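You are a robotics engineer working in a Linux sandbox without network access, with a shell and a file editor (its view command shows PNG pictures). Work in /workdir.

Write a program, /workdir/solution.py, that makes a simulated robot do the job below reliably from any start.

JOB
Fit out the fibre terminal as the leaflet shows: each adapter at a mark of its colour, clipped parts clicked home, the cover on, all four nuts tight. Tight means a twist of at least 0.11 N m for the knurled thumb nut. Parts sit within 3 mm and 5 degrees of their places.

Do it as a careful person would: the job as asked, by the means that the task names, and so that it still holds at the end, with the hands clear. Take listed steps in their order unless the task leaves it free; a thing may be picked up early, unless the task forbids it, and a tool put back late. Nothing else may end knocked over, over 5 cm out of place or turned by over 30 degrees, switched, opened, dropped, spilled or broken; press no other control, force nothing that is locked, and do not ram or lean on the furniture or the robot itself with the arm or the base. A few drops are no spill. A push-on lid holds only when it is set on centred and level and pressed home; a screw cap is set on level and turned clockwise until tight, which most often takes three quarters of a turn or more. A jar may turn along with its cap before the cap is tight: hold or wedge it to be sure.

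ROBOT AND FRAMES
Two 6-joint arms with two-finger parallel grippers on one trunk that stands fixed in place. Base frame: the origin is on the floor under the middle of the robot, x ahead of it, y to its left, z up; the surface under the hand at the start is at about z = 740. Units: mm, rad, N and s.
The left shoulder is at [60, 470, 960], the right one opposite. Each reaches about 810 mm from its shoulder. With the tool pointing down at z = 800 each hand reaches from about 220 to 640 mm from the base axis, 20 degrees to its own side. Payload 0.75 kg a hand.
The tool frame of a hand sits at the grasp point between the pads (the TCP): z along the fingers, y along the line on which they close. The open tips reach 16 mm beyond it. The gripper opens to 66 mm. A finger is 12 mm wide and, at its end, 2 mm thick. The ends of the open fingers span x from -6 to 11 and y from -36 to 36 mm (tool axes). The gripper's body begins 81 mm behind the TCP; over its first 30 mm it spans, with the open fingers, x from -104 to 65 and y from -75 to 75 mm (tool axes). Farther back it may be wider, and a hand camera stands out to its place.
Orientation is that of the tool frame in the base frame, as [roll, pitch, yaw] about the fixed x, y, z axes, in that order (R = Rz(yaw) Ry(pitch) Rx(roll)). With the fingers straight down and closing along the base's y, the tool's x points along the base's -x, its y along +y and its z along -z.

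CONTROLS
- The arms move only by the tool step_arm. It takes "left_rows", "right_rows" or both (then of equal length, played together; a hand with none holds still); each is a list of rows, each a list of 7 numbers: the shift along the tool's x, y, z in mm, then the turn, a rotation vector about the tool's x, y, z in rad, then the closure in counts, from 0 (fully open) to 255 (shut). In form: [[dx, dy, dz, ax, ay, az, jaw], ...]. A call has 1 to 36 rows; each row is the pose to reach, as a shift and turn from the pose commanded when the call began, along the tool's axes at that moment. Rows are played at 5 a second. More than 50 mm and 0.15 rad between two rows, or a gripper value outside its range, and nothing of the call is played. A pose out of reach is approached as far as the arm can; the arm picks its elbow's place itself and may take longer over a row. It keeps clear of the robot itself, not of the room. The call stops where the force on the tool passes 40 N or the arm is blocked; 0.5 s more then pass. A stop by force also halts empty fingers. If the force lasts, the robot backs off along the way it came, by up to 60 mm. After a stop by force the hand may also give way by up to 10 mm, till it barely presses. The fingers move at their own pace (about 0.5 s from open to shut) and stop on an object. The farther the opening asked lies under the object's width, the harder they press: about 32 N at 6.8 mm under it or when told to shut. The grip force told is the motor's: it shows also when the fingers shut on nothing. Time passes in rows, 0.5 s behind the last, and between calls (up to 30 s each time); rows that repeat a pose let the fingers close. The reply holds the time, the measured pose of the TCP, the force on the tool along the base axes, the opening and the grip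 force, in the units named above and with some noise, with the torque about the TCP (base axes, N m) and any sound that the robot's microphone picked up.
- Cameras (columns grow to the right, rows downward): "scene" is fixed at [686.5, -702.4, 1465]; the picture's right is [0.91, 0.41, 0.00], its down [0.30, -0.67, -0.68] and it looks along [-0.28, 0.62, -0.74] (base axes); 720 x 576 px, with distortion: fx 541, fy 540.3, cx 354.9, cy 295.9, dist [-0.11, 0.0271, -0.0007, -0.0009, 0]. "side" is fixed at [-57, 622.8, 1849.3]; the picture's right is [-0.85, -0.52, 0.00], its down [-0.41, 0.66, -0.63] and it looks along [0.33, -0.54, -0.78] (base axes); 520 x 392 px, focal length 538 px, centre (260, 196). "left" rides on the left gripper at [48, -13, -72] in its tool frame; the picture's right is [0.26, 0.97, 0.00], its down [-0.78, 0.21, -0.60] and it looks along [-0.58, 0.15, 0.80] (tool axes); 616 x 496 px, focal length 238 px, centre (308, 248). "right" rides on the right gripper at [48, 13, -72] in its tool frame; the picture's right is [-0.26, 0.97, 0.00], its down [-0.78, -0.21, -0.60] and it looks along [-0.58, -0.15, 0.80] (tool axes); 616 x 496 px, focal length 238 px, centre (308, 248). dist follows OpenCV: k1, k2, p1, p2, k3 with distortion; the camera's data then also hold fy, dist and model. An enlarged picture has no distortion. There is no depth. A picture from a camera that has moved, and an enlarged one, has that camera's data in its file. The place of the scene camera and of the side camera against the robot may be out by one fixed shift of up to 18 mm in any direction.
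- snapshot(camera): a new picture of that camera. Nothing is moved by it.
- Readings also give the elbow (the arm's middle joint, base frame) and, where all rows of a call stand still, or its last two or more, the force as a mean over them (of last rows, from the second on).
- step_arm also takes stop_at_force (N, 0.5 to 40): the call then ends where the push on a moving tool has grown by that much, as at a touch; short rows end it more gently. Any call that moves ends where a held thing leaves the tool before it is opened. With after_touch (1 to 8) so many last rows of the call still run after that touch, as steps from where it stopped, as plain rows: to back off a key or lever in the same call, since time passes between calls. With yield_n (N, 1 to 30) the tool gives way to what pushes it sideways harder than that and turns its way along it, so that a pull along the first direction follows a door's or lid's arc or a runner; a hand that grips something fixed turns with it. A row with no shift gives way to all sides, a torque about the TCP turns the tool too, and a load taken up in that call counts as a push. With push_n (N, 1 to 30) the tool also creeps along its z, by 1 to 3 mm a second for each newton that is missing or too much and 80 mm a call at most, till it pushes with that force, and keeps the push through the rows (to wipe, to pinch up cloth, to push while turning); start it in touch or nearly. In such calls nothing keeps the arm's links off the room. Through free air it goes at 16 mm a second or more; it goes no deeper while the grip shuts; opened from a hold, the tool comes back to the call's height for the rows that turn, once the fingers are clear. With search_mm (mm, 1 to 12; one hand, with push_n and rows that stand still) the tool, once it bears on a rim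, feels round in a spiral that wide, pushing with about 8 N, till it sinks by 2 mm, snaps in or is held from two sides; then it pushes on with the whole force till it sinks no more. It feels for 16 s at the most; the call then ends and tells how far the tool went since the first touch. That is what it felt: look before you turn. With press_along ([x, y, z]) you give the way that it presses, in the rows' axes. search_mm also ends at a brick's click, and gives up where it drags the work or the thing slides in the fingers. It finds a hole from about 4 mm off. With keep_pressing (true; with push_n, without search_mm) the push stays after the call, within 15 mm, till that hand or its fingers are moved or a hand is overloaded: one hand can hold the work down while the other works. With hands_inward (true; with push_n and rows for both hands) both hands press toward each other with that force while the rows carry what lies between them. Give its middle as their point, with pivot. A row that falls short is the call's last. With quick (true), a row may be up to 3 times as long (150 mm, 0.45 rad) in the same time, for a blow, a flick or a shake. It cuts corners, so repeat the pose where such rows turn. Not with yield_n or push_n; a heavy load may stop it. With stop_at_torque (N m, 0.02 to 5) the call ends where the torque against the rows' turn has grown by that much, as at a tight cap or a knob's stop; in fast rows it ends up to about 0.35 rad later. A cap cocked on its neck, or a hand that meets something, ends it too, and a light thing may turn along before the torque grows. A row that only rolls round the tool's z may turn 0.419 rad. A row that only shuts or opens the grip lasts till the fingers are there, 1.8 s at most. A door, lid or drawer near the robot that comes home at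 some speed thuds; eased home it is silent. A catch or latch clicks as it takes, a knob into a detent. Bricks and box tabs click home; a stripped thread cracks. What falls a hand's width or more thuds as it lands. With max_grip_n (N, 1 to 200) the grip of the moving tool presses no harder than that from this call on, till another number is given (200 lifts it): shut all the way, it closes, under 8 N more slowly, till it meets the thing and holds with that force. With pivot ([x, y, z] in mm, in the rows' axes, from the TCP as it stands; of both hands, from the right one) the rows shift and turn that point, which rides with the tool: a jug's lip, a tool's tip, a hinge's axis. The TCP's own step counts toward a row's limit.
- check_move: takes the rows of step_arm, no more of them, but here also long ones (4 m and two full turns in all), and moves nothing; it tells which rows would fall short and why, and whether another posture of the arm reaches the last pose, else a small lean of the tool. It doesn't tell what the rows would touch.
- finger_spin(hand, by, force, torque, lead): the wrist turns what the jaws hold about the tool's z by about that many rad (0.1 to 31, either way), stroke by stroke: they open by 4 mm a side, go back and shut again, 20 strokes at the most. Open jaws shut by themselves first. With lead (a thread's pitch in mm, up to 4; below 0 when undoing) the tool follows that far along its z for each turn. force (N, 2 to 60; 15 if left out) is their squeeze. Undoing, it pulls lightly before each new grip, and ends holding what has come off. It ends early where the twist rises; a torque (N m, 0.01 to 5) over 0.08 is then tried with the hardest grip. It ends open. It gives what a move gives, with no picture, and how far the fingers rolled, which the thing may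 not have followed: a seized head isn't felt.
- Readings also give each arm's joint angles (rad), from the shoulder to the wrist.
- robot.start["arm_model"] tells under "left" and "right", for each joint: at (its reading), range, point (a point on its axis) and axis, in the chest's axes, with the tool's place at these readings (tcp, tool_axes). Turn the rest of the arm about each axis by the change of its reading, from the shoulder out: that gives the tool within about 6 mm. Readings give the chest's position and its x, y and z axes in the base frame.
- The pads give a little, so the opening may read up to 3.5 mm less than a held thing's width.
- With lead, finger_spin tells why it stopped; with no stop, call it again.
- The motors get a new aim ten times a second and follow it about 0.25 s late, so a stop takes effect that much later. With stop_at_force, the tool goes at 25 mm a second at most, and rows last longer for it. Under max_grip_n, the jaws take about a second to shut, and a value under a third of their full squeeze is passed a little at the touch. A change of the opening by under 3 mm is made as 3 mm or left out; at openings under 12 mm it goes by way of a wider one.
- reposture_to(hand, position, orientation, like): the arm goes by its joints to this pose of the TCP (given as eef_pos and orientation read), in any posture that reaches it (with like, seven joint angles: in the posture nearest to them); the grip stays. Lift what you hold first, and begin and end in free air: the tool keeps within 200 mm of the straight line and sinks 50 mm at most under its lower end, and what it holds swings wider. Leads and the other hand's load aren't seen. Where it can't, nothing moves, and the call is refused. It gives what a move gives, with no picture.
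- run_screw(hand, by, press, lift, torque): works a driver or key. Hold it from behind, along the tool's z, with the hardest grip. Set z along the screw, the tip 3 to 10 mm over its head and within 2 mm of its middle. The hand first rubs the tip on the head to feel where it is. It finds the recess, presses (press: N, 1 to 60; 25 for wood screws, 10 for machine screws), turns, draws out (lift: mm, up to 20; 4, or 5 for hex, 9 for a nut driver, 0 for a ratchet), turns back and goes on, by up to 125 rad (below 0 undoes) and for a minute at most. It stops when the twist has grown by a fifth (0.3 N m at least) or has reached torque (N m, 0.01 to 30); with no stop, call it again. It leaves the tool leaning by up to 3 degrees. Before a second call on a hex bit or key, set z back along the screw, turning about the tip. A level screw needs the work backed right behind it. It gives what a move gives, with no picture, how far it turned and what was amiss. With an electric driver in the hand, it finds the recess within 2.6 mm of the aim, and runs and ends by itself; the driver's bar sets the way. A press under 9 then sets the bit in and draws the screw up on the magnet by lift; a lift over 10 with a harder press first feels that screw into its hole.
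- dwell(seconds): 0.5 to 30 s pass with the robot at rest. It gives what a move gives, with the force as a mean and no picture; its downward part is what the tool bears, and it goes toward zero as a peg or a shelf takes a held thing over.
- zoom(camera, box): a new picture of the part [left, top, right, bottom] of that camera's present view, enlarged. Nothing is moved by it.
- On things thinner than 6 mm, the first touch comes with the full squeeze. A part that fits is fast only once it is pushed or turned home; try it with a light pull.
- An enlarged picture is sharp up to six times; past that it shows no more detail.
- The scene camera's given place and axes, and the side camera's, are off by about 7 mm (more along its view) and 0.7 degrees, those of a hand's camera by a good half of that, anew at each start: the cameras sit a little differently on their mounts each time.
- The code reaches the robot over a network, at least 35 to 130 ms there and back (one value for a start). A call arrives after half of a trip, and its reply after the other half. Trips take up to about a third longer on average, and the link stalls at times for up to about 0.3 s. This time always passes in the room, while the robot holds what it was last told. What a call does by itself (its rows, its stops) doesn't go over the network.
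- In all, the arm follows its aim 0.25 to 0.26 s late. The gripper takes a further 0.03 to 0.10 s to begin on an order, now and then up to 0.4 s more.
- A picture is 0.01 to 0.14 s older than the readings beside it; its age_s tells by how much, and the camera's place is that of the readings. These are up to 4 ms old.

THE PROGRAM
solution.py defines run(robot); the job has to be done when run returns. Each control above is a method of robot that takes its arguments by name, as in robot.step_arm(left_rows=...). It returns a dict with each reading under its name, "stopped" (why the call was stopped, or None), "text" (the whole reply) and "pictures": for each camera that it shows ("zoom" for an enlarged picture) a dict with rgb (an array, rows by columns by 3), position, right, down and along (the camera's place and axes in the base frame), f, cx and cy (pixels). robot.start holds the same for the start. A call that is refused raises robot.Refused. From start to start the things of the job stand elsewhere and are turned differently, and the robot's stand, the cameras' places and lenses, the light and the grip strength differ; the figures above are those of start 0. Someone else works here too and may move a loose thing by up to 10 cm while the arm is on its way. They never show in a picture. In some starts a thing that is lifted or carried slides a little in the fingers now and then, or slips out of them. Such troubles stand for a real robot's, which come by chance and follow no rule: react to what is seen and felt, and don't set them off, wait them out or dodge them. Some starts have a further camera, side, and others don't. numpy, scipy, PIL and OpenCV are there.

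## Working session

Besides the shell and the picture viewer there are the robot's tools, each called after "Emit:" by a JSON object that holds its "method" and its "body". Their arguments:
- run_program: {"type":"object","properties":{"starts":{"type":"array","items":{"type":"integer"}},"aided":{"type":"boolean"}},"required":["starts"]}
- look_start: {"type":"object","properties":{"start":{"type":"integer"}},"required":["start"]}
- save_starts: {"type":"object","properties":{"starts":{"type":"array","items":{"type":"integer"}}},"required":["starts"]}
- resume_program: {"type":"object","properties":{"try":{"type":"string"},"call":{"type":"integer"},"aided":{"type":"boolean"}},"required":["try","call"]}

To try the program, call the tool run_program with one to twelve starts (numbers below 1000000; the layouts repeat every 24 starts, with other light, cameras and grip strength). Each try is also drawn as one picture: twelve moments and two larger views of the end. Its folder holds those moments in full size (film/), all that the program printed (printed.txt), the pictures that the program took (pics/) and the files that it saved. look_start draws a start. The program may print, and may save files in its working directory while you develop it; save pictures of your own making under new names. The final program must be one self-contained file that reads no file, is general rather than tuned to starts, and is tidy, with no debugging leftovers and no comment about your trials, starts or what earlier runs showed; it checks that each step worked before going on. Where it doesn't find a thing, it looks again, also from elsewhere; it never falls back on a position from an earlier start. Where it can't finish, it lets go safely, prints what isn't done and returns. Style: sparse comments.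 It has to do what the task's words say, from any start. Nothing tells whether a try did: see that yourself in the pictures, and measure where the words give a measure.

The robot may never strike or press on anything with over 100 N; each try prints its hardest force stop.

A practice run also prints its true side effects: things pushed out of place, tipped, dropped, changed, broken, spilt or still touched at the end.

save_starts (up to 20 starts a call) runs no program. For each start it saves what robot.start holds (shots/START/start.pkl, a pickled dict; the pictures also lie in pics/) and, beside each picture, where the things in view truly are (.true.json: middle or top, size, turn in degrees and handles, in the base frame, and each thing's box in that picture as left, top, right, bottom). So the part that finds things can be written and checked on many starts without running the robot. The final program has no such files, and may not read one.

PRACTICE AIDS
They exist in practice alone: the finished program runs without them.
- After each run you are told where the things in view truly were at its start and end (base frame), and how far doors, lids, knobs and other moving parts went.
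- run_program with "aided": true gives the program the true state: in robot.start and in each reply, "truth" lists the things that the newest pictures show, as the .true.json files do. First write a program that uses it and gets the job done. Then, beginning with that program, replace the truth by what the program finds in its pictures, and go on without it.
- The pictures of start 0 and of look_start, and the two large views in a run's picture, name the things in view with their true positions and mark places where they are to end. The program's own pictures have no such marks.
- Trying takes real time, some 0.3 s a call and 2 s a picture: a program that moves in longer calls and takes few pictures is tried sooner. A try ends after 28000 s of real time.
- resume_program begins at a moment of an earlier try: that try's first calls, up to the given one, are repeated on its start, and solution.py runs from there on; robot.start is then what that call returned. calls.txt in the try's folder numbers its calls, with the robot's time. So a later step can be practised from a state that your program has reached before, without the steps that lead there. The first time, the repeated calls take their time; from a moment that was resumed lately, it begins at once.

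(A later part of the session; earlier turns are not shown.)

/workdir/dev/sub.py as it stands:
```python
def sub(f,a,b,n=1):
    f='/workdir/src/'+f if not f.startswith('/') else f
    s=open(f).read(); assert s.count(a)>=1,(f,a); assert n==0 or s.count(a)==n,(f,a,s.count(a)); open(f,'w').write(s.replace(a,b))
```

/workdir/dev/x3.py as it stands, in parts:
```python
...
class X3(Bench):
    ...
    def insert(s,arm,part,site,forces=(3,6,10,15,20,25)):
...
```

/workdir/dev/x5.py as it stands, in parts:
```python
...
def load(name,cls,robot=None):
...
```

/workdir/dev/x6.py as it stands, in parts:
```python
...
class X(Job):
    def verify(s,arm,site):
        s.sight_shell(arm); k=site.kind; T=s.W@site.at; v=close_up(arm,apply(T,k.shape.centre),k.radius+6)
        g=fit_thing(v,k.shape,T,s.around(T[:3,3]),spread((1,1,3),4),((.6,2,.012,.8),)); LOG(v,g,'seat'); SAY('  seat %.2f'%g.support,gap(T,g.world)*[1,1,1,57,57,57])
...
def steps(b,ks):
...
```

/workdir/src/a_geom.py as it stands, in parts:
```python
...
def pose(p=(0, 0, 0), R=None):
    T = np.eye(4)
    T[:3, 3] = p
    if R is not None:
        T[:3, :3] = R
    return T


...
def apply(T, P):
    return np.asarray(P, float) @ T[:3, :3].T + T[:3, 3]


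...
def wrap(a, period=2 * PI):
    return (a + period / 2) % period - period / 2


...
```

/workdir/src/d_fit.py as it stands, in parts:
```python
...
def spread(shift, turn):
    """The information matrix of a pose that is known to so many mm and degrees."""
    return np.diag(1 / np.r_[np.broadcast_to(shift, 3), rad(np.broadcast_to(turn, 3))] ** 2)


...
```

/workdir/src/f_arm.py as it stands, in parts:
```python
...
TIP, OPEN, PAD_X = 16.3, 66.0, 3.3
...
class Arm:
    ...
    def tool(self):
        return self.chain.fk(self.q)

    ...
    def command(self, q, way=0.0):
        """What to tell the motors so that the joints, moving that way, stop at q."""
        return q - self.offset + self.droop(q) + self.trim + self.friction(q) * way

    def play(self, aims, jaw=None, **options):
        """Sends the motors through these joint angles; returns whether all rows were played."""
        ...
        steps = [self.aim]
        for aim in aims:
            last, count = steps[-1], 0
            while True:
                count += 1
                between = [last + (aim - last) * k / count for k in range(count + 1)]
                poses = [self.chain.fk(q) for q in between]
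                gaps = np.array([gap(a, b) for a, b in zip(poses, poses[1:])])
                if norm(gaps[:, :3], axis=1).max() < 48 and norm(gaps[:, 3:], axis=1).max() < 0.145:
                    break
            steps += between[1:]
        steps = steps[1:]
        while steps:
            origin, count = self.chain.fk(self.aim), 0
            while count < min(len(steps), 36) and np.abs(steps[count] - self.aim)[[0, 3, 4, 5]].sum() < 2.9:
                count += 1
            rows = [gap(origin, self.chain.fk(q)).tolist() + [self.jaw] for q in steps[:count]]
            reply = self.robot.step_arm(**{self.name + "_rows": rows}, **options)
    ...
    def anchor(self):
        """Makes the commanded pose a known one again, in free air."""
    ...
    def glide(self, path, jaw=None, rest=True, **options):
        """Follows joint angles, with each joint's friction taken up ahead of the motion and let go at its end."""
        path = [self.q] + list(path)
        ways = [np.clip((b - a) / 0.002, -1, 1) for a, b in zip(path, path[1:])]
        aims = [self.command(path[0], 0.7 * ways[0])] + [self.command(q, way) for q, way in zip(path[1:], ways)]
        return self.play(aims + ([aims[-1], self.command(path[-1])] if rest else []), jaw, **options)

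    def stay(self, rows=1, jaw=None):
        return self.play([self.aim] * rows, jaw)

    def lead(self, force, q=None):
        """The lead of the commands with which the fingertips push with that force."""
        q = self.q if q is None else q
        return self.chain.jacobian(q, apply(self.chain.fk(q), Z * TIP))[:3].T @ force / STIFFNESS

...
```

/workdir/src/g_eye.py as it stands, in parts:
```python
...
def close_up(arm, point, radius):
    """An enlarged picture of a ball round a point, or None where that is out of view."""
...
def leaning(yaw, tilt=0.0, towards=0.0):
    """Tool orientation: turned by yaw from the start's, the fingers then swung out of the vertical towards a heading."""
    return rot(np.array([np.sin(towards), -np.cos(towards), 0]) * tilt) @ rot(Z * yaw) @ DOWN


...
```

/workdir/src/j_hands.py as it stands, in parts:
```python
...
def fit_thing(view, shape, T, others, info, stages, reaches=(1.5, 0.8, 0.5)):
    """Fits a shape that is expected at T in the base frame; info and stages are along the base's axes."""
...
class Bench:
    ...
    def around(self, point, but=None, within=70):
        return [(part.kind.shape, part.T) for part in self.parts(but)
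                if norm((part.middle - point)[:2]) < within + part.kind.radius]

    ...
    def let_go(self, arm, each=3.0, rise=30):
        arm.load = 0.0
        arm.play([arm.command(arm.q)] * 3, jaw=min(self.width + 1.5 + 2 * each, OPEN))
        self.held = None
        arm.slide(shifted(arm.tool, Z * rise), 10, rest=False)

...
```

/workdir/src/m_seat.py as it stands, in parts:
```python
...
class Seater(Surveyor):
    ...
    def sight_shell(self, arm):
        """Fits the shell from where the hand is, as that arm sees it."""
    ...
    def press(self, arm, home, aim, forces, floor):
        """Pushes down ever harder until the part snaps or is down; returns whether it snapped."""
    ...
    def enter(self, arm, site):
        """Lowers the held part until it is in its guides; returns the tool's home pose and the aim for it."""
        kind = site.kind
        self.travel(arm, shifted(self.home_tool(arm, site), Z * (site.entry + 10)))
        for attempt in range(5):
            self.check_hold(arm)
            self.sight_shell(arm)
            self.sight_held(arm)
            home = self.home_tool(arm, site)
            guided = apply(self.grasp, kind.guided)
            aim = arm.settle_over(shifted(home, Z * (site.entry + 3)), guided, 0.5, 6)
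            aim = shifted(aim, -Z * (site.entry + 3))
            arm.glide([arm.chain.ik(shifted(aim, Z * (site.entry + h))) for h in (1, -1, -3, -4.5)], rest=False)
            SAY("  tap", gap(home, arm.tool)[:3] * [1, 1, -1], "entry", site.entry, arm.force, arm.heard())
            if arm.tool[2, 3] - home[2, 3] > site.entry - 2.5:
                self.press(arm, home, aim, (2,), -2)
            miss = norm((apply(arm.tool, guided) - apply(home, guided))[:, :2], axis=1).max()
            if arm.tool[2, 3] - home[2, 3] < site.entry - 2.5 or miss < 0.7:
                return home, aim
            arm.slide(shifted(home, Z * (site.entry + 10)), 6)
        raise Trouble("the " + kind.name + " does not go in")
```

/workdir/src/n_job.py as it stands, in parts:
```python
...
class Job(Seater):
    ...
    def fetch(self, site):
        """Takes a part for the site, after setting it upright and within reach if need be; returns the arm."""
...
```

```bash
cd /workdir && ls runs | tail -1; grep -v '^$' runs/026*/printed.txt | grep -v dry | cut -c1-240 | sed -n '/pick nut/,$p'
```

```text
026_start3
pick nut right miss [-0.21  0.48 -0.57] z -2.24 change [1.43 0.71 0.  ]
  opening 17.80 18.50
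  shell 0.85 [-0.16  0.01  0.14 -0.1  -0.12 -0.06]
  held 0.89 0.72 [ 0.25 -0.16  0.27 -0.61 -0.22  0.11] [ 0.19 -0.29  0.41 -1.   -0.    0.01]
  tap [-0.61 -0.52  4.81] entry 6.40 [-4.5 -3.3  5.5] []
   F 2 [-0.61 -0.59  4.73] [-3.1 -2.   8. ] []
  shell 0.86 [ 1.43 -1.48  4.63 -0.58  1.67  1.3 ]
  held 0.92 0.84 [-0.04  0.01  0.21  0.89 -0.    0.01] [ -0.16   0.14   0.21   1.45   0.74 -14.22]
  tap [-1.8  -0.76  3.1 ] entry 6.40 [-5.3 -2.   2.1] []
   F 2 [-1.03  0.03 -1.24] [2.2 3.2 2.1] []
   F 2 [-1.07 -0.1  -1.86] [-0.6  0.6  5.6] []
grasp [ 1.32 -0.16 23.98]
start 0.00 [-1.12 -0.01 -1.87] q6 -0.928 lag [-3.4 19.8 -4.8 -6.2  8.6 -4.4] F [-0.6  0.6  5.6] T [-0.13  0.22 -0.1 ] 17.50
fast 3.72 [ 1.3  -3.73 -2.41] q6 2.788 lag [-2.8 -4.2 -1.7 -1.2  0.4  9.1] F [ 8.7  7.6 -2.9] T [ 0.03 -0.08  0.11] 16.80
  nut 0.93 [ 1.63 -3.26 -1.19  1.71 -1.5  -0.08] in tool [-2.42 -0.03 29.3 ]
shut 3.72 [-0.66  0.35  3.71] q6 -2.799 lag [-0.1 -1.8  0.5 -0.8  3.7 -2.5] F [ 7.4  5.1 -0.2] T [0.01 0.04 0.  ] 16.50
fast 9.30 [0.81 0.35 2.87] q6 2.784 lag [ 0.7  4.5  3.1  1.1  1.1 13.3] F [2.6 2.2 1.2] T [-0.01 -0.09  0.16] 16.50
  nut 0.84 [ 4.15 -1.67 -1.95  1.56 -0.7   0.02] in tool [-0.42  3.   29.83]
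shut 9.30 [2.33 0.92 4.19] q6 -2.801 lag [ 5.7  0.9 -0.9 -2.6 -2.8 -0.9] F [0.1 0.  0. ] T [-0.13 -0.02 -0.1 ] 0.00
fast 14.89 [0.6  0.92 3.8 ] q6 2.788 lag [1.3 8.  2.3 0.4 1.9 9.2] F [7.7 4.9 4.4] T [-0.06  0.15  0.11] 0.00
  nut 0.94 [ 1.38 -2.24 -1.8   1.69 -1.21 -0.15] in tool [-2.09  0.01 29.83]
shut 14.89 [0.98 1.75 4.66] q6 -2.799 lag [ 4.5  4.1 -2.7 -2.2  4.  -2.5] F [ 3.   2.4 -0.3] T [-0.12  0.   -0.04] 0.00
fast 20.47 [0.72 3.36 3.99] q6 2.786 lag [ 3.8  7.8  5.8  1.6  5.1 11.5] F [5.7 3.5 2.5] T [-0.07 -0.05  0.18] 0.00
  nut 0.95 [ 1.18 -2.04 -1.87  1.76 -1.5   0.02] in tool [-1.13 -0.41 27.8 ]
shut 20.47 [0.06 0.14 1.8 ] q6 -2.799 lag [ 1.2  0.4 -3.2 -2.4  4.8 -2.6] F [2.4 2.8 0.3] T [0.06 0.1  0.01] 17.20
fast 26.06 [-0.33  2.1   0.79] q6 2.790 lag [-0.5  2.9  6.6  4.6  6.5  7.6] F [11.4  7.8  0.8] T [-0.19 -0.05  0.18] 16.50
  nut 0.91 [ 2.9   0.42 -2.26  1.72 -0.99 -0.25] in tool [ 0.49  2.4  27.87]
shut 26.06 [-0.    0.69  1.32] q6 -2.801 lag [ 1.8 -0.7  0.  -2.7  3.  -0.9] F [4.5 3.9 0.2] T [-0.02  0.09  0.  ] 16.80
fast 31.65 [ 0.42 -0.1   0.48] q6 2.788 lag [-0.   4.7  4.4 -0.4 -1.7  9.7] F [3.9 1.9 1.3] T [0.03 0.04 0.12] 16.50
  nut 0.96 [ 2.29 -0.69 -3.11  1.91 -2.14 -0.26] in tool [ 0.72  0.97 27.87]
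shut 31.65 [0.65 0.04 0.59] q6 -2.803 lag [ 1.4 -0.2 -1.2 -1.1  0.3  0.9] F [-0.7 -0.3 -0.5] T [ 0.03 -0.05 -0.06] 16.80
fast 33.09 [ 1.78 -0.26  0.4 ] q6 -1.366 lag [ 2.2  9.5 -4.9 -1.4  4.3 13.1] F [-9.5 -5.4  0.1] T [ 0.14 -0.25  0.12] 16.80
  shell 0.85 [ 2.71  0.26 -4.8   0.74 -1.47  0.91]
slow 33.39 [ 1.98 -0.54  0.28] q6 -1.057 lag [ 1.3 15.6 -1.9 -1.   3.6  3.5] F [-8.9 -5.7  2.8] T [ 0.2  -0.2   0.07] 16.80
slow 33.69 [ 2.03 -0.81  0.23] q6 -0.767 lag [ 0.6 14.3  0.7  0.8 -0.5 12.2] F [-8.3 -6.4  2.9] T [-0.05 -0.35  0.14] 16.80
  shell 0.82 [-0.15  0.62  0.01 -0.34 -0.16  0.08]
slow 33.99 [ 1.84 -0.99  0.1 ] q6 -0.465 lag [ 0.1 13.2  2.6  0.8 -2.6  9. ] F [-1.  -1.2  5.2] T [-0.05 -0.07  0.11] 16.80
slow 34.29 [ 1.71 -1.21  0.09] q6 -0.165 lag [-0.4 13.5  2.1  0.9 -2.6  7. ] F [-5.5 -4.1  4. ] T [ 0.12 -0.05  0.07] 16.80
  shell 0.87 [ 0.16  0.38 -0.15 -0.09  0.32  0.08]
slow 34.59 [ 1.55 -1.44 -0.18] q6 0.137 lag [-1.1 13.1  2.   1.4 -2.5  2.6] F [ 1.4 -0.3  3.4] T [-0.02  0.08  0.16] 16.50
slow 34.88 [ 1.3  -1.51 -0.17] q6 0.426 lag [-1.4 13.   2.5  1.  -2.6 10.2] F [-5.4 -4.3  3.5] T [ 0.17 -0.07  0.15] 16.50
  shell 0.87 [-0.12  0.18  0.4   0.06 -0.06 -0.09]
slow 35.18 [ 0.99 -1.53 -0.26] q6 0.727 lag [-1.9 12.3  3.6  1.2 -3.   6.8] F [-4.1 -2.3  3.2] T [ 0.17 -0.05  0.15] 16.50
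slow 35.47 [ 0.7  -1.34 -0.38] q6 1.021 lag [-2.1 11.8  4.5  1.2 -2.4  8.6] F [2.5 1.6 4.6] T [0.07 0.07 0.14] 16.50
  shell 0.87 [ 0.11 -0.03 -0.09 -0.02 -0.26 -0.08]
slow 35.77 [ 0.43 -1.14 -0.46] q6 1.320 lag [-2.3 10.8  6.3  1.1 -2.9  6.1] F [1.5 1.  4.6] T [0.08 0.05 0.1 ] 16.50
slow 36.07 [ 0.37 -0.97 -0.59] q6 1.613 lag [-2.2 10.5  6.5  1.2 -2.2  9.1] F [3.  1.  4.4] T [0.08 0.05 0.11] 16.50
  shell 0.83 [ 0.67 -0.03 -0.07  0.1   0.04 -0.01]
slow 36.36 [ 0.14 -0.65 -0.65] q6 1.910 lag [-1.7 12.5  2.6 -0.3  4.1  9. ] F [6.4 4.9 5.1] T [0.08 0.01 0.12] 16.50
slow 36.66 [ 0.34 -0.83 -0.58] q6 2.203 lag [-1.4 12.   3.9 -0.8  1.4 12. ] F [-3.7 -3.4  2.2] T [ 0.13 -0.29  0.11] 16.50
  shell 0.86 [ 0.26 -0.34  0.31  0.17  0.04  0.04]
slow 36.96 [ 0.31 -0.44 -0.78] q6 2.503 lag [-1.1 10.   7.3 -0.5 -0.8  9. ] F [5.5 5.4 5.1] T [-0.03  0.04  0.1 ] 16.50
  nut 0.97 [ 2.42 -0.86 -4.02  1.65 -1.85 -0.18] in tool [-0.85  1.39 27.55]
shut 36.96 [ 0.42  0.87 -0.59] q6 -2.801 lag [ 1.2 -0.8 -1.7  1.1  5.4 -1.1] F [ 5.2  4.3 -0.4] T [0.   0.06 0.  ] 17.20
slow 37.24 [ 1.18  0.56 -0.85] q6 -2.512 lag [ 1.4 11.7  3.7 -0.9  4.7  9.3] F [7.2 4.3 4.9] T [0.09 0.09 0.13] 17.20
  shell 0.88 [-0.04 -1.33 -0.38  0.08  0.06  0.28]
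slow 37.54 [ 1.79  0.41 -0.83] q6 -2.216 lag [ 2.3 12.2  2.6 -1.2  3.5 11.9] F [-3.2 -3.7  2.1] T [ 0.1  -0.24  0.13] 17.20
slow 37.84 [ 2.24  0.18 -0.64] q6 -1.917 lag [ 2.7 13.3  1.3 -1.2  2.4 12.6] F [-1.9 -2.1  3.2] T [ 0.01 -0.31  0.16] 17.20
  shell 0.89 [-0.06  0.51  0.5   0.39 -0.24 -0.03]
slow 38.14 [ 2.85 -0.22 -0.64] q6 -1.616 lag [ 3.  14.2 -0.4 -1.   1.1 10. ] F [-3.9 -2.6  3.1] T [ 0.19 -0.17  0.08] 16.80
slow 38.44 [ 3.17 -0.58 -0.66] q6 -1.315 lag [ 2.4 12.4  3.2  1.  -5.2  9.2] F [-1.5 -1.5  5.8] T [-0.06  0.05  0.13] 16.80
  shell 0.87 [-0.34  0.04 -0.34 -0.25 -0.01  0.03]
slow 38.74 [ 3.46 -0.86 -0.85] q6 -1.015 lag [ 2.4 13.   1.4  1.6 -4.8  8.1] F [2.9 1.7 6. ] T [-0.2  0.   0.2] 16.80
slow 39.04 [ 3.4  -1.35 -0.78] q6 -0.717 lag [ 1.7 14.5 -1.3  1.5 -3.7  8.6] F [-3.4 -3.   6.8] T [-0.04 -0.23  0.18] 16.80
  shell 0.76 [-0.2   0.26 -0.43 -0.36  0.08 -0.08]
slow 39.34 [ 3.09 -1.88 -0.82] q6 -0.420 lag [ 1.2 15.1 -2.3  0.  -3.5 10.3] F [-1.2 -1.1  6.1] T [-0.18  0.    0.19] 16.80
slow 39.63 [ 2.49 -2.54 -1.02] q6 -0.125 lag [-0.2 14.8 -2.4 -0.9 -3.8 13.1] F [-5.2 -4.5  4.1] T [ 0.   -0.07  0.15] 16.80
  shell 0.87 [-0.38  0.36  0.27 -0.2   0.4   0.13]
slow 39.93 [ 2.   -2.9  -1.08] q6 0.175 lag [-0.2 13.2  0.6 -3.9 -7.1 10.5] F [-2.1 -1.4  6.1] T [0.08 0.13 0.09] 16.80
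slow 40.23 [ 1.55 -2.82 -1.32] q6 0.472 lag [-0.8 11.7  2.7 -4.3 -7.6 10.7] F [-0.6 -0.2  6.9] T [-0.07  0.27  0.06] 16.80
  shell 0.85 [-0.07  0.35  0.27  0.08 -0.11 -0.2 ]
slow 40.53 [ 0.92 -2.84 -1.37] q6 0.770 lag [-2.3 12.6  1.  -2.8 -3.9  8.7] F [2.2 2.6 7.2] T [-0.18  0.22  0.1 ] 16.80
slow 40.82 [ 0.21 -2.92 -1.29] q6 1.065 lag [-3.  11.4  3.7 -3.8 -5.3 10.7] F [-4.5 -2.3  4.4] T [-0.03  0.15  0.11] 16.80
  shell 0.87 [ 0.5  -0.15 -0.09  0.02 -0.27 -0.07]
slow 41.11 [-0.3  -2.68 -1.4 ] q6 1.355 lag [-3.5 10.5  5.2 -3.9 -4.5 17.4] F [-5.1 -3.5  2.6] T [ 0.   -0.09  0.16] 16.80
slow 41.41 [-0.77 -2.18 -1.7 ] q6 1.657 lag [-4.1  9.4  6.3 -2.7 -2.2 11.3] F [5.4 5.  3.3] T [-0.02 -0.02  0.1 ] 16.80
  shell 0.85 [ 0.17 -0.17 -0.07  0.12  0.02 -0.03]
slow 41.71 [-1.13 -1.52 -1.68] q6 1.954 lag [-3.9  8.6  8.  -2.5 -0.7 11. ] F [1.7 3.4 3.2] T [ 0.03 -0.03  0.12] 16.80
slow 42.01 [-0.98 -1.37 -1.8 ] q6 2.252 lag [-4.3  8.5  7.8 -0.2  0.   9.2] F [6.8 5.7 4.8] T [0.05 0.2  0.12] 16.80
  shell 0.85 [ 0.5  -0.25 -0.09  0.11  0.1   0.18]
slow 42.30 [ 0.06 -1.58 -1.94] q6 2.548 lag [-3.   8.7  6.8 -0.1 -2.3  9.6] F [8.3 5.4 4. ] T [0.01 0.1  0.12] 16.80
  nut 0.96 [ 3.08 -2.29 -4.63  1.63 -1.22  0.  ] in tool [-1.36  1.87 28.64]
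shut 42.30 [ 0.31  0.25 -0.06] q6 -2.801 lag [ 0.3 -1.2  2.2  1.1 -2.3 -1. ] F [-0.6  0.7  0.2] T [ 0.08 -0.01 -0.03] 16.50
slow 42.59 [ 0.94  0.5  -0.17] q6 -2.518 lag [ 0.9 12.   6.6 -0.7  0.  15. ] F [1.6 1.7 3.6] T [-0.08 -0.12  0.13] 16.50
  shell 0.86 [ 0.1  -1.05  0.06  0.05  0.09  0.47]
slow 42.89 [ 1.99  0.31 -0.17] q6 -2.219 lag [ 2.4 13.1  4.3 -0.8 -0.9 15.4] F [-1.  -1.6  3.1] T [ 0.01 -0.19  0.2 ] 16.50
slow 43.19 [ 2.71 -0.   -0.25] q6 -1.912 lag [ 3.  13.8  2.6 -0.7 -2.   7.6] F [ 0.1 -0.2  4.6] T [0.12 0.01 0.09] 16.50
  shell 0.88 [-0.26  0.38  0.16  0.35 -0.22 -0.03]
slow 43.49 [ 3.1  -0.52 -0.57] q6 -1.616 lag [ 2.9 13.   2.9 -0.4 -4.8 10. ] F [-3.7 -3.6  4.1] T [-0.02  0.04  0.11] 16.50
slow 43.79 [ 3.49 -1.1  -0.64] q6 -1.314 lag [ 2.3 13.7  1.1  1.  -5.9  7.5] F [ 0.4 -1.2  6.4] T [-0.04 -0.06  0.11] 16.50
  shell 0.84 [-0.65  0.08 -0.05 -0.3  -0.11  0.07]
slow 44.09 [ 3.43 -1.64 -0.51] q6 -1.015 lag [ 2.2 15.  -1.  -0.4 -5.7  7.7] F [-2.8 -2.9  7.5] T [ 0.01 -0.21  0.15] 16.50
slow 44.39 [ 3.38 -2.22 -0.5 ] q6 -0.719 lag [ 1.3 15.5 -1.9 -0.4 -6.6 10.1] F [ 0.6 -1.   6.3] T [-0.2  -0.07  0.22] 16.50
  shell 0.76 [-0.14  0.45 -0.15 -0.29  0.11 -0.15]
slow 44.68 [ 2.9  -2.79 -0.63] q6 -0.423 lag [ 0.9 15.7 -2.8 -2.7 -6.2 13.2] F [-2.3 -2.3  4.9] T [-0.16  0.04  0.18] 16.50
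slow 44.99 [ 2.41 -3.18 -0.77] q6 -0.118 lag [-0.4 14.6 -1.2 -2.6 -7.8  5.9] F [-0.4 -0.7  7. ] T [0.02 0.1  0.1 ] 16.50
  shell 0.83 [-0.21  0.68 -0.16 -0.07  0.41  0.04]
  shell 0.83 [-0.08  0.02 -0.04  0.    0.06 -0.  ]
F6 45.00 [ 2.3  -3.28 -0.75] q6 -0.101 lag [-1.5 14.7 -1.2 -0.5 -7.9  1.5] F [-4.9 -3.5  5.1] T [0.1  0.04 0.1 ] 16.50
  shell 0.84 [0.   0.15 0.26 0.01 0.02 0.03]
F6 45.01 [ 2.38 -3.35 -0.73] q6 -0.094 lag [ -1.4  12.8   2.6  -0.5 -12.7   7.2] F [-12.2  -9.    4.6] T [-0.01 -0.12  0.18] 16.50
  shell 0.84 [ 0.11 -0.33 -0.16  0.    0.01 -0.  ]
F6 45.02 [ 2.37 -3.36 -0.82] q6 -0.087 lag [ -1.4  12.6   2.6  -0.4 -12.6  13.3] F [3.5 2.  7.2] T [-0.2   0.29  0.19] 16.50
  shell 0.85 [-0.26  0.25 -0.15 -0.04  0.02  0.  ]
F6 45.04 [ 2.2  -3.21 -0.84] q6 -0.070 lag [ -1.6  12.8   2.3  -0.2 -11.2   9. ] F [3.9 3.2 8.9] T [-0.22  0.22  0.17] 16.50
  shell 0.85 [-0.   -0.07  0.15 -0.01 -0.04 -0.01]
F12 45.05 [ 2.31 -3.16 -0.81] q6 -0.052 lag [-1.9 26.6  6.  -2.1 -8.1  3.9] F [-6.3 -4.2  9.9] T [ 0.12 -0.08  0.1 ] 16.50
  shell 0.85 [ 0.05  0.21  0.04  0.08  0.02 -0.05]
F12 45.06 [ 2.22 -3.18 -0.77] q6 -0.045 lag [-2.1 25.9  7.6 -1.6 -9.6 10.1] F [-9.6 -5.2 10.1] T [-0.02 -0.18  0.18] 16.50
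  shell 0.84 [-0.15 -0.2  -0.11 -0.03  0.04  0.05]
F12 45.08 [ 2.15 -3.12 -0.91] q6 -0.028 lag [ -2.1  22.9  12.9  -1.6 -15.    5.7] F [-0.9 -0.1 14.5] T [-0.13  0.18  0.12] 16.50
  shell 0.85 [-0.09  0.2  -0.15 -0.06 -0.   -0.03]
F12 45.08 [ 2.05 -3.11 -0.96] q6 -0.027 lag [ -1.5  24.8   9.   -3.7 -10.5  18. ] F [ 0.9  0.7 13.2] T [-0.33  0.04  0.23] 16.50
  shell 0.84 [-0.02  0.    0.03  0.02 -0.01 -0.03]
F18 45.10 [ 2.1  -3.09 -1.01] q6 -0.003 lag [-2.3 37.2 15.3 -5.3 -9.8  6.6] F [-5.5 -2.5 16.8] T [-0.08  0.13  0.15] 16.50
  shell 0.85 [ 0.17  0.17  0.09  0.04 -0.01  0.04]
F18 45.11 [ 2.02 -2.95 -1.02] q6 0.006 lag [-2.2 39.  11.6 -4.7 -4.9 10.6] F [ 1.6  1.5 17. ] T [-0.16  0.14  0.19] 16.50
  shell 0.85 [-0.02 -0.04 -0.13 -0.07  0.02  0.05]
F18 45.12 [ 2.03 -3.03 -1.01] q6 0.018 lag [ -2.2  35.4  18.8  -4.8 -13.   11. ] F [-7.5 -5.1 16.3] T [-0.01 -0.14  0.19] 16.50
  shell 0.85 [-0.03  0.    0.12 -0.03  0.02  0.02]
F18 45.14 [ 1.94 -2.97 -0.99] q6 0.035 lag [-2.4 38.3 13.1 -4.6 -6.7  6.2] F [ 3.6  1.8 17.1] T [-0.18  0.16  0.2 ] 16.50
  shell 0.84 [-0.09  0.12 -0.09  0.06 -0.05 -0.06]
  shell 0.83 [ 0.19 -0.13  0.1   0.05 -0.02 -0.05]
  seat 0.93 [ 0.13 -0.03  0.67 -0.66 -1.32  1.79]
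```

```bash
cd /workdir/dev && python3 - <<'E'
from sub import sub
sub('f_arm.py','''                if norm(gaps[:, :3], axis=1).max() < 48 and norm(gaps[:, 3:], axis=1).max() < 0.145:
''','''                rolling = not (aim - last)[:5].any()
                if norm(gaps[:, :3], axis=1).max() < 48 and norm(gaps[:, 3:], axis=1).max() < (0.4 if rolling else 0.145):
''')
sub('m_seat.py','''            if arm.tool[2, 3] - home[2, 3] < site.entry - 2.5 or miss < 0.7:''','''            if arm.tool[2, 3] - home[2, 3] < site.entry - 2.5 or miss < (1.3 if kind is nut else 0.7):''')
E
cd .. && cat > dev/x7.py <<'E'
from x6 import *
THREAD,PITCH,STROKE=5.0,0.8,2.8
NUT_GRIP=np.array([0.8,0,TIP+7.5])
class N(X):
    def sight_nut(s,arm,at):
        view=close_up(arm,at+Z*7,18)
        fit=fit_thing(view,NUT,pose(at),s.around(at),spread((4,4,0.4),0.5),(((2,2,.1),.1,.001,1.2),((.6,.6,.1),.1,.001,.6))); LOG(view,fit,'nut')
        SAY('  nut %.2f'%fit.support,fit.world[:3,3]-at,'in tool',apply(inv(view.tool),fit.world[:3,3]))
        return fit.world[:3,3] if fit.support>0.6 else at
    def around_nut(s,arm,at,grip,roll):
        R=leaning(0); q=arm.chain.ik(pose(at-R@grip,R))
        for _ in range(2):
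            R=R@rot(Z*wrap(roll-q[5])); q=arm.chain.ik(pose(at-R@grip,R))
        return q
    def regrip(s,arm,at,roll=-STROKE):
        arm.play([arm.command(arm.q)]*2); arm.stay(2,jaw=27)
        arm.glide([s.around_nut(arm,at,NUT_GRIP,arm.q[5])])
        arm.play([np.r_[arm.aim[:5],roll-arm.offset[5]]])
        at=s.sight_nut(arm,at)
        for _ in range(3):
            miss=apply(inv(arm.tool),at)-NUT_GRIP
            if (np.abs(miss)<(0.8,1.0,1.5)).all(): break
            SAY('   shift',miss)
            arm.glide([s.around_nut(arm,at,NUT_GRIP,roll)])
        grip=apply(inv(arm.tool),at)*[1,0,1]
        arm.stay(3,jaw=0)
        return grip
    def stroke(s,arm,grip,by,step,force,torque):
        at,roll=apply(arm.tool,grip),arm.q[5]
        path=[s.around_nut(arm,at-Z*PITCH*a/2/PI,grip,roll+a) for a in np.linspace(0,by,int(by/step)+2)[1:]]
        ok=arm.play([arm.command(q)+arm.lead(-Z*force,q) for q in path],stop_at_torque=torque)
        SAY('stroke %.2f'%(arm.q[5]-roll),ok,apply(arm.tool,grip)-at,'lag %.1f'%(1000*(arm.aim-arm.command(arm.q))[5]),'F',arm.force,'T',arm.torque,arm.opening)
        return ok,arm.q[5]-roll
E
cat > solution.py <<'E'
import sys; sys.path.insert(0,'/workdir/dev')
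from x7 import *
def run(robot):
  try:
    b=load('/workdir/runs/021_start3/s02.pkl',N,robot)
    steps(b,[11]); assert b.sites[11].done
    for site in b.sites[12:14]:
      arm=b.fetch(site); home,aim=b.enter(arm,site); b.press(arm,home,aim,(2,),-2); part=b.held
      S=(b.W@site.at)[:3,3]; grip=b.grasp[:3,3].copy(); turn=0; SAY('grip',grip,apply(arm.tool,grip)-S)
      def where(): return np.r_[apply(arm.tool,grip)[:2],S[2]+max(THREAD-PITCH*turn/2/PI,0)]
      while turn<34:
        ok,a=b.stroke(arm,grip,min(STROKE-arm.q[5],34.1-turn),0.14,3,0.12); turn+=a; SAY('turn',turn)
        if arm.q[5]>2: grip=b.regrip(arm,where())
      b.sight_shell(arm); W0=b.W.copy()
      for k in range(30):
        ok,a=b.stroke(arm,grip,0.4,0.04,6,0.12); turn+=a; SAY('turn',turn)
        if not ok: break
        if k%2==1:
            b.sight_shell(arm)
            if abs(gap(W0,b.W)[5])>.1: break
        if arm.q[5]>2.3: grip=b.regrip(arm,where())
      b.sight_shell(arm)
      if not arm.aim_known: arm.anchor()
      at,roll=apply(arm.tool,grip),arm.q[5]
      for j,F in enumerate((6,6,6,6,6,6,12,12,12,12,12,12)):
        q=b.around_nut(arm,at,grip,roll+.02*(j+1)); arm.play([arm.command(q)+arm.lead(-Z*F)]*2)
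        SAY('F',F,'%.3f'%(arm.q[5]-roll),'lag %.1f'%(1000*(arm.aim-arm.command(arm.q))[5]),arm.torque,arm.opening); b.sight_shell(arm)
      arm.play([arm.command(arm.q)]*2); b.let_go(arm); b.loose.remove(part); b.verify(arm,site); site.done=True
  except Exception: traceback.print_exc(file=sys.stdout)
  print('\n'*1500)
E
```

```text
(no output)
```

Emit:
{"method": "resume_program", "body": {"try": "021_start3", "call": 162}}

```text
start 3: the program ran to its end; ended at 389 s after 8 calls; force stops 0; side effects: none; picture: runs/027_start3/film.png
truly, at the start (base frame, mm): terminal shell middle [461.0, -176.0, 764.0], turned -91.0 degrees; cable clamp middle [581.0, 45.0, 744.0], turned 78.0 degrees; splice deck middle [483.0, 61.0, 745.0], turned 96.0 degrees; clear terminal cover middle [486.0, -431.0, 757.0], turned 173.0 degrees; blue adapter middle [410.0, -3.0, 745.0], turned -74.0 degrees; blue adapter middle [294.0, -266.0, 745.0], turned 46.0 degrees; green adapter middle [295.0, -133.0, 745.0], turned -126.0 degrees; green adapter middle [313.0, -457.0, 745.0], turned -3.0 degrees; blue adapter middle [278.0, -199.0, 745.0], turned -1.0 degrees; green adapter middle [344.0, -241.0, 745.0], turned 29.0 degrees; cable grommet middle [591.0, -125.0, 746.0], turned 147.0 degrees; cable grommet middle [324.0, -354.0, 746.0], turned 104.0 degrees; fibre spool middle [305.0, 98.0, 748.0], turned 164.0 degrees; fibre spool middle [385.0, 131.0, 748.0], turned 42.0 degrees; splitter module middle [326.0, -12.0, 746.0], turned -2.0 degrees; knurled thumb nut middle [620.0, -187.0, 747.0], turned 167.0 degrees
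truly, at the end (base frame, mm): terminal shell middle [440.0, -217.0, 764.0], turned -91.0 degrees; cable clamp middle [581.0, 45.0, 744.0], turned 78.0 degrees; splice deck middle [483.0, 61.0, 745.0], turned 96.0 degrees; clear terminal cover middle [486.0, -431.0, 757.0], turned 173.0 degrees; blue adapter middle [410.0, -3.0, 745.0], turned -74.0 degrees; blue adapter middle [294.0, -266.0, 745.0], turned 46.0 degrees; green adapter middle [295.0, -133.0, 745.0], turned -126.0 degrees; green adapter middle [313.0, -457.0, 745.0], turned -3.0 degrees; blue adapter middle [278.0, -199.0, 745.0], turned -1.0 degrees; green adapter middle [344.0, -241.0, 745.0], turned 29.0 degrees; cable grommet middle [591.0, -125.0, 746.0], turned 147.0 degrees; cable grommet middle [324.0, -354.0, 746.0], turned 104.0 degrees; fibre spool middle [431.0, -147.0, 753.0], turned -67.0 degrees; fibre spool middle [430.0, -191.0, 753.0], turned 176.0 degrees; splitter module middle [326.0, -12.0, 746.0], turned -2.0 degrees; knurled thumb nut middle [620.0, -187.0, 747.0], turned 167.0 degrees


























































































































































































































































































































































































































































































































































































































































































































































































































































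Traceback (most recent call last):
  File "solution.py", line 6, in run
    steps(b,[11]); assert b.sites[11].done
                          ^^^^^^^^^^^^^^^^
AssertionError
```

```bash
cd /workdir && ls runs | tail -1; grep -v '^$' runs/027*/printed.txt | grep -v dry | cut -c1-200 | sed -n '/pick nut/,$p' | sed 's/ F \[[^]]*\]//' | awk '/^turn/{printf "[%s] ",$2; next} /^  shell/{printf "{sh %s %s} ", $2, $NF; next} {print}'
```

```text
027_start3
```

```bash
cd /workdir && ls runs | tail -5 && grep -v '^$' runs/027_start3/printed.txt | tail -40 && cat runs/027_start3/calls.txt | tail -20 && wc -l src/*.py
```

```text
023_start3
024_start3
025_start3
026_start3
027_start3
=== site 11 clamp call 162 t 0
carry clamp 1 33.00 [392. -64.]
   dry [ 2.13  2.42  1.97 -0.31  0.51 -0.08]
   dry [ 0.47 -0.02 -1.44 -0.26  0.49 -0.07]
Traceback (most recent call last):
  File "/workdir/dev/x6.py", line 30, in steps
    try: b.install(site); break
         ~~~~~~~~~^^^^^^
  File "/workdir/dev/x6.py", line 8, in install
    arm=s.fetch(site); home,aim=s.enter(arm,site); part=s.held
  File "/workdir/src/n_job.py", line 77, in fetch
    self.carry(part, route[0])
    ~~~~~~~~~~^^^^^^^^^^^^^^^^
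  File "/workdir/src/j_hands.py", line 161, in carry
    self.pick(arm, part, move.grip)
    ~~~~~~~~~^^^^^^^^^^^^^^^^^^^^^^
  File "/workdir/src/j_hands.py", line 137, in pick
    raise Lost(part)
lib.Lost: the clamp is not where it should be
Traceback (most recent call last):
  File "solution.py", line 6, in run
    steps(b,[11]); assert b.sites[11].done
                          ^^^^^^^^^^^^^^^^
AssertionError
151 359.5 s step_arm
152 361.5 s step_arm
153 363.1 s step_arm
154 364.1 s step_arm
155 365.1 s step_arm
156 366.2 s step_arm
157 367.2 s step_arm
158 368.2 s step_arm
159 369.4 s step_arm
160 371.0 s step_arm
161 371.1 s snapshot
162 371.4 s zoom
163 376.2 s step_arm
164 379.7 s step_arm
165 381.7 s step_arm
166 381.8 s zoom
167 384.0 s step_arm
168 386.1 s step_arm
169 388.0 s step_arm
170 389.4 s step_arm
   72 src/a_geom.py
  113 src/b_shape.py
   64 src/c_models.py
  194 src/d_fit.py
   64 src/e_chain.py
  184 src/f_arm.py
  153 src/g_eye.py
  119 src/h_bench.py
  263 src/i_plan.py
  172 src/j_hands.py
   98 src/k_spot.py
  174 src/l_survey.py
   83 src/m_seat.py
   78 src/n_job.py
 1831 total
```

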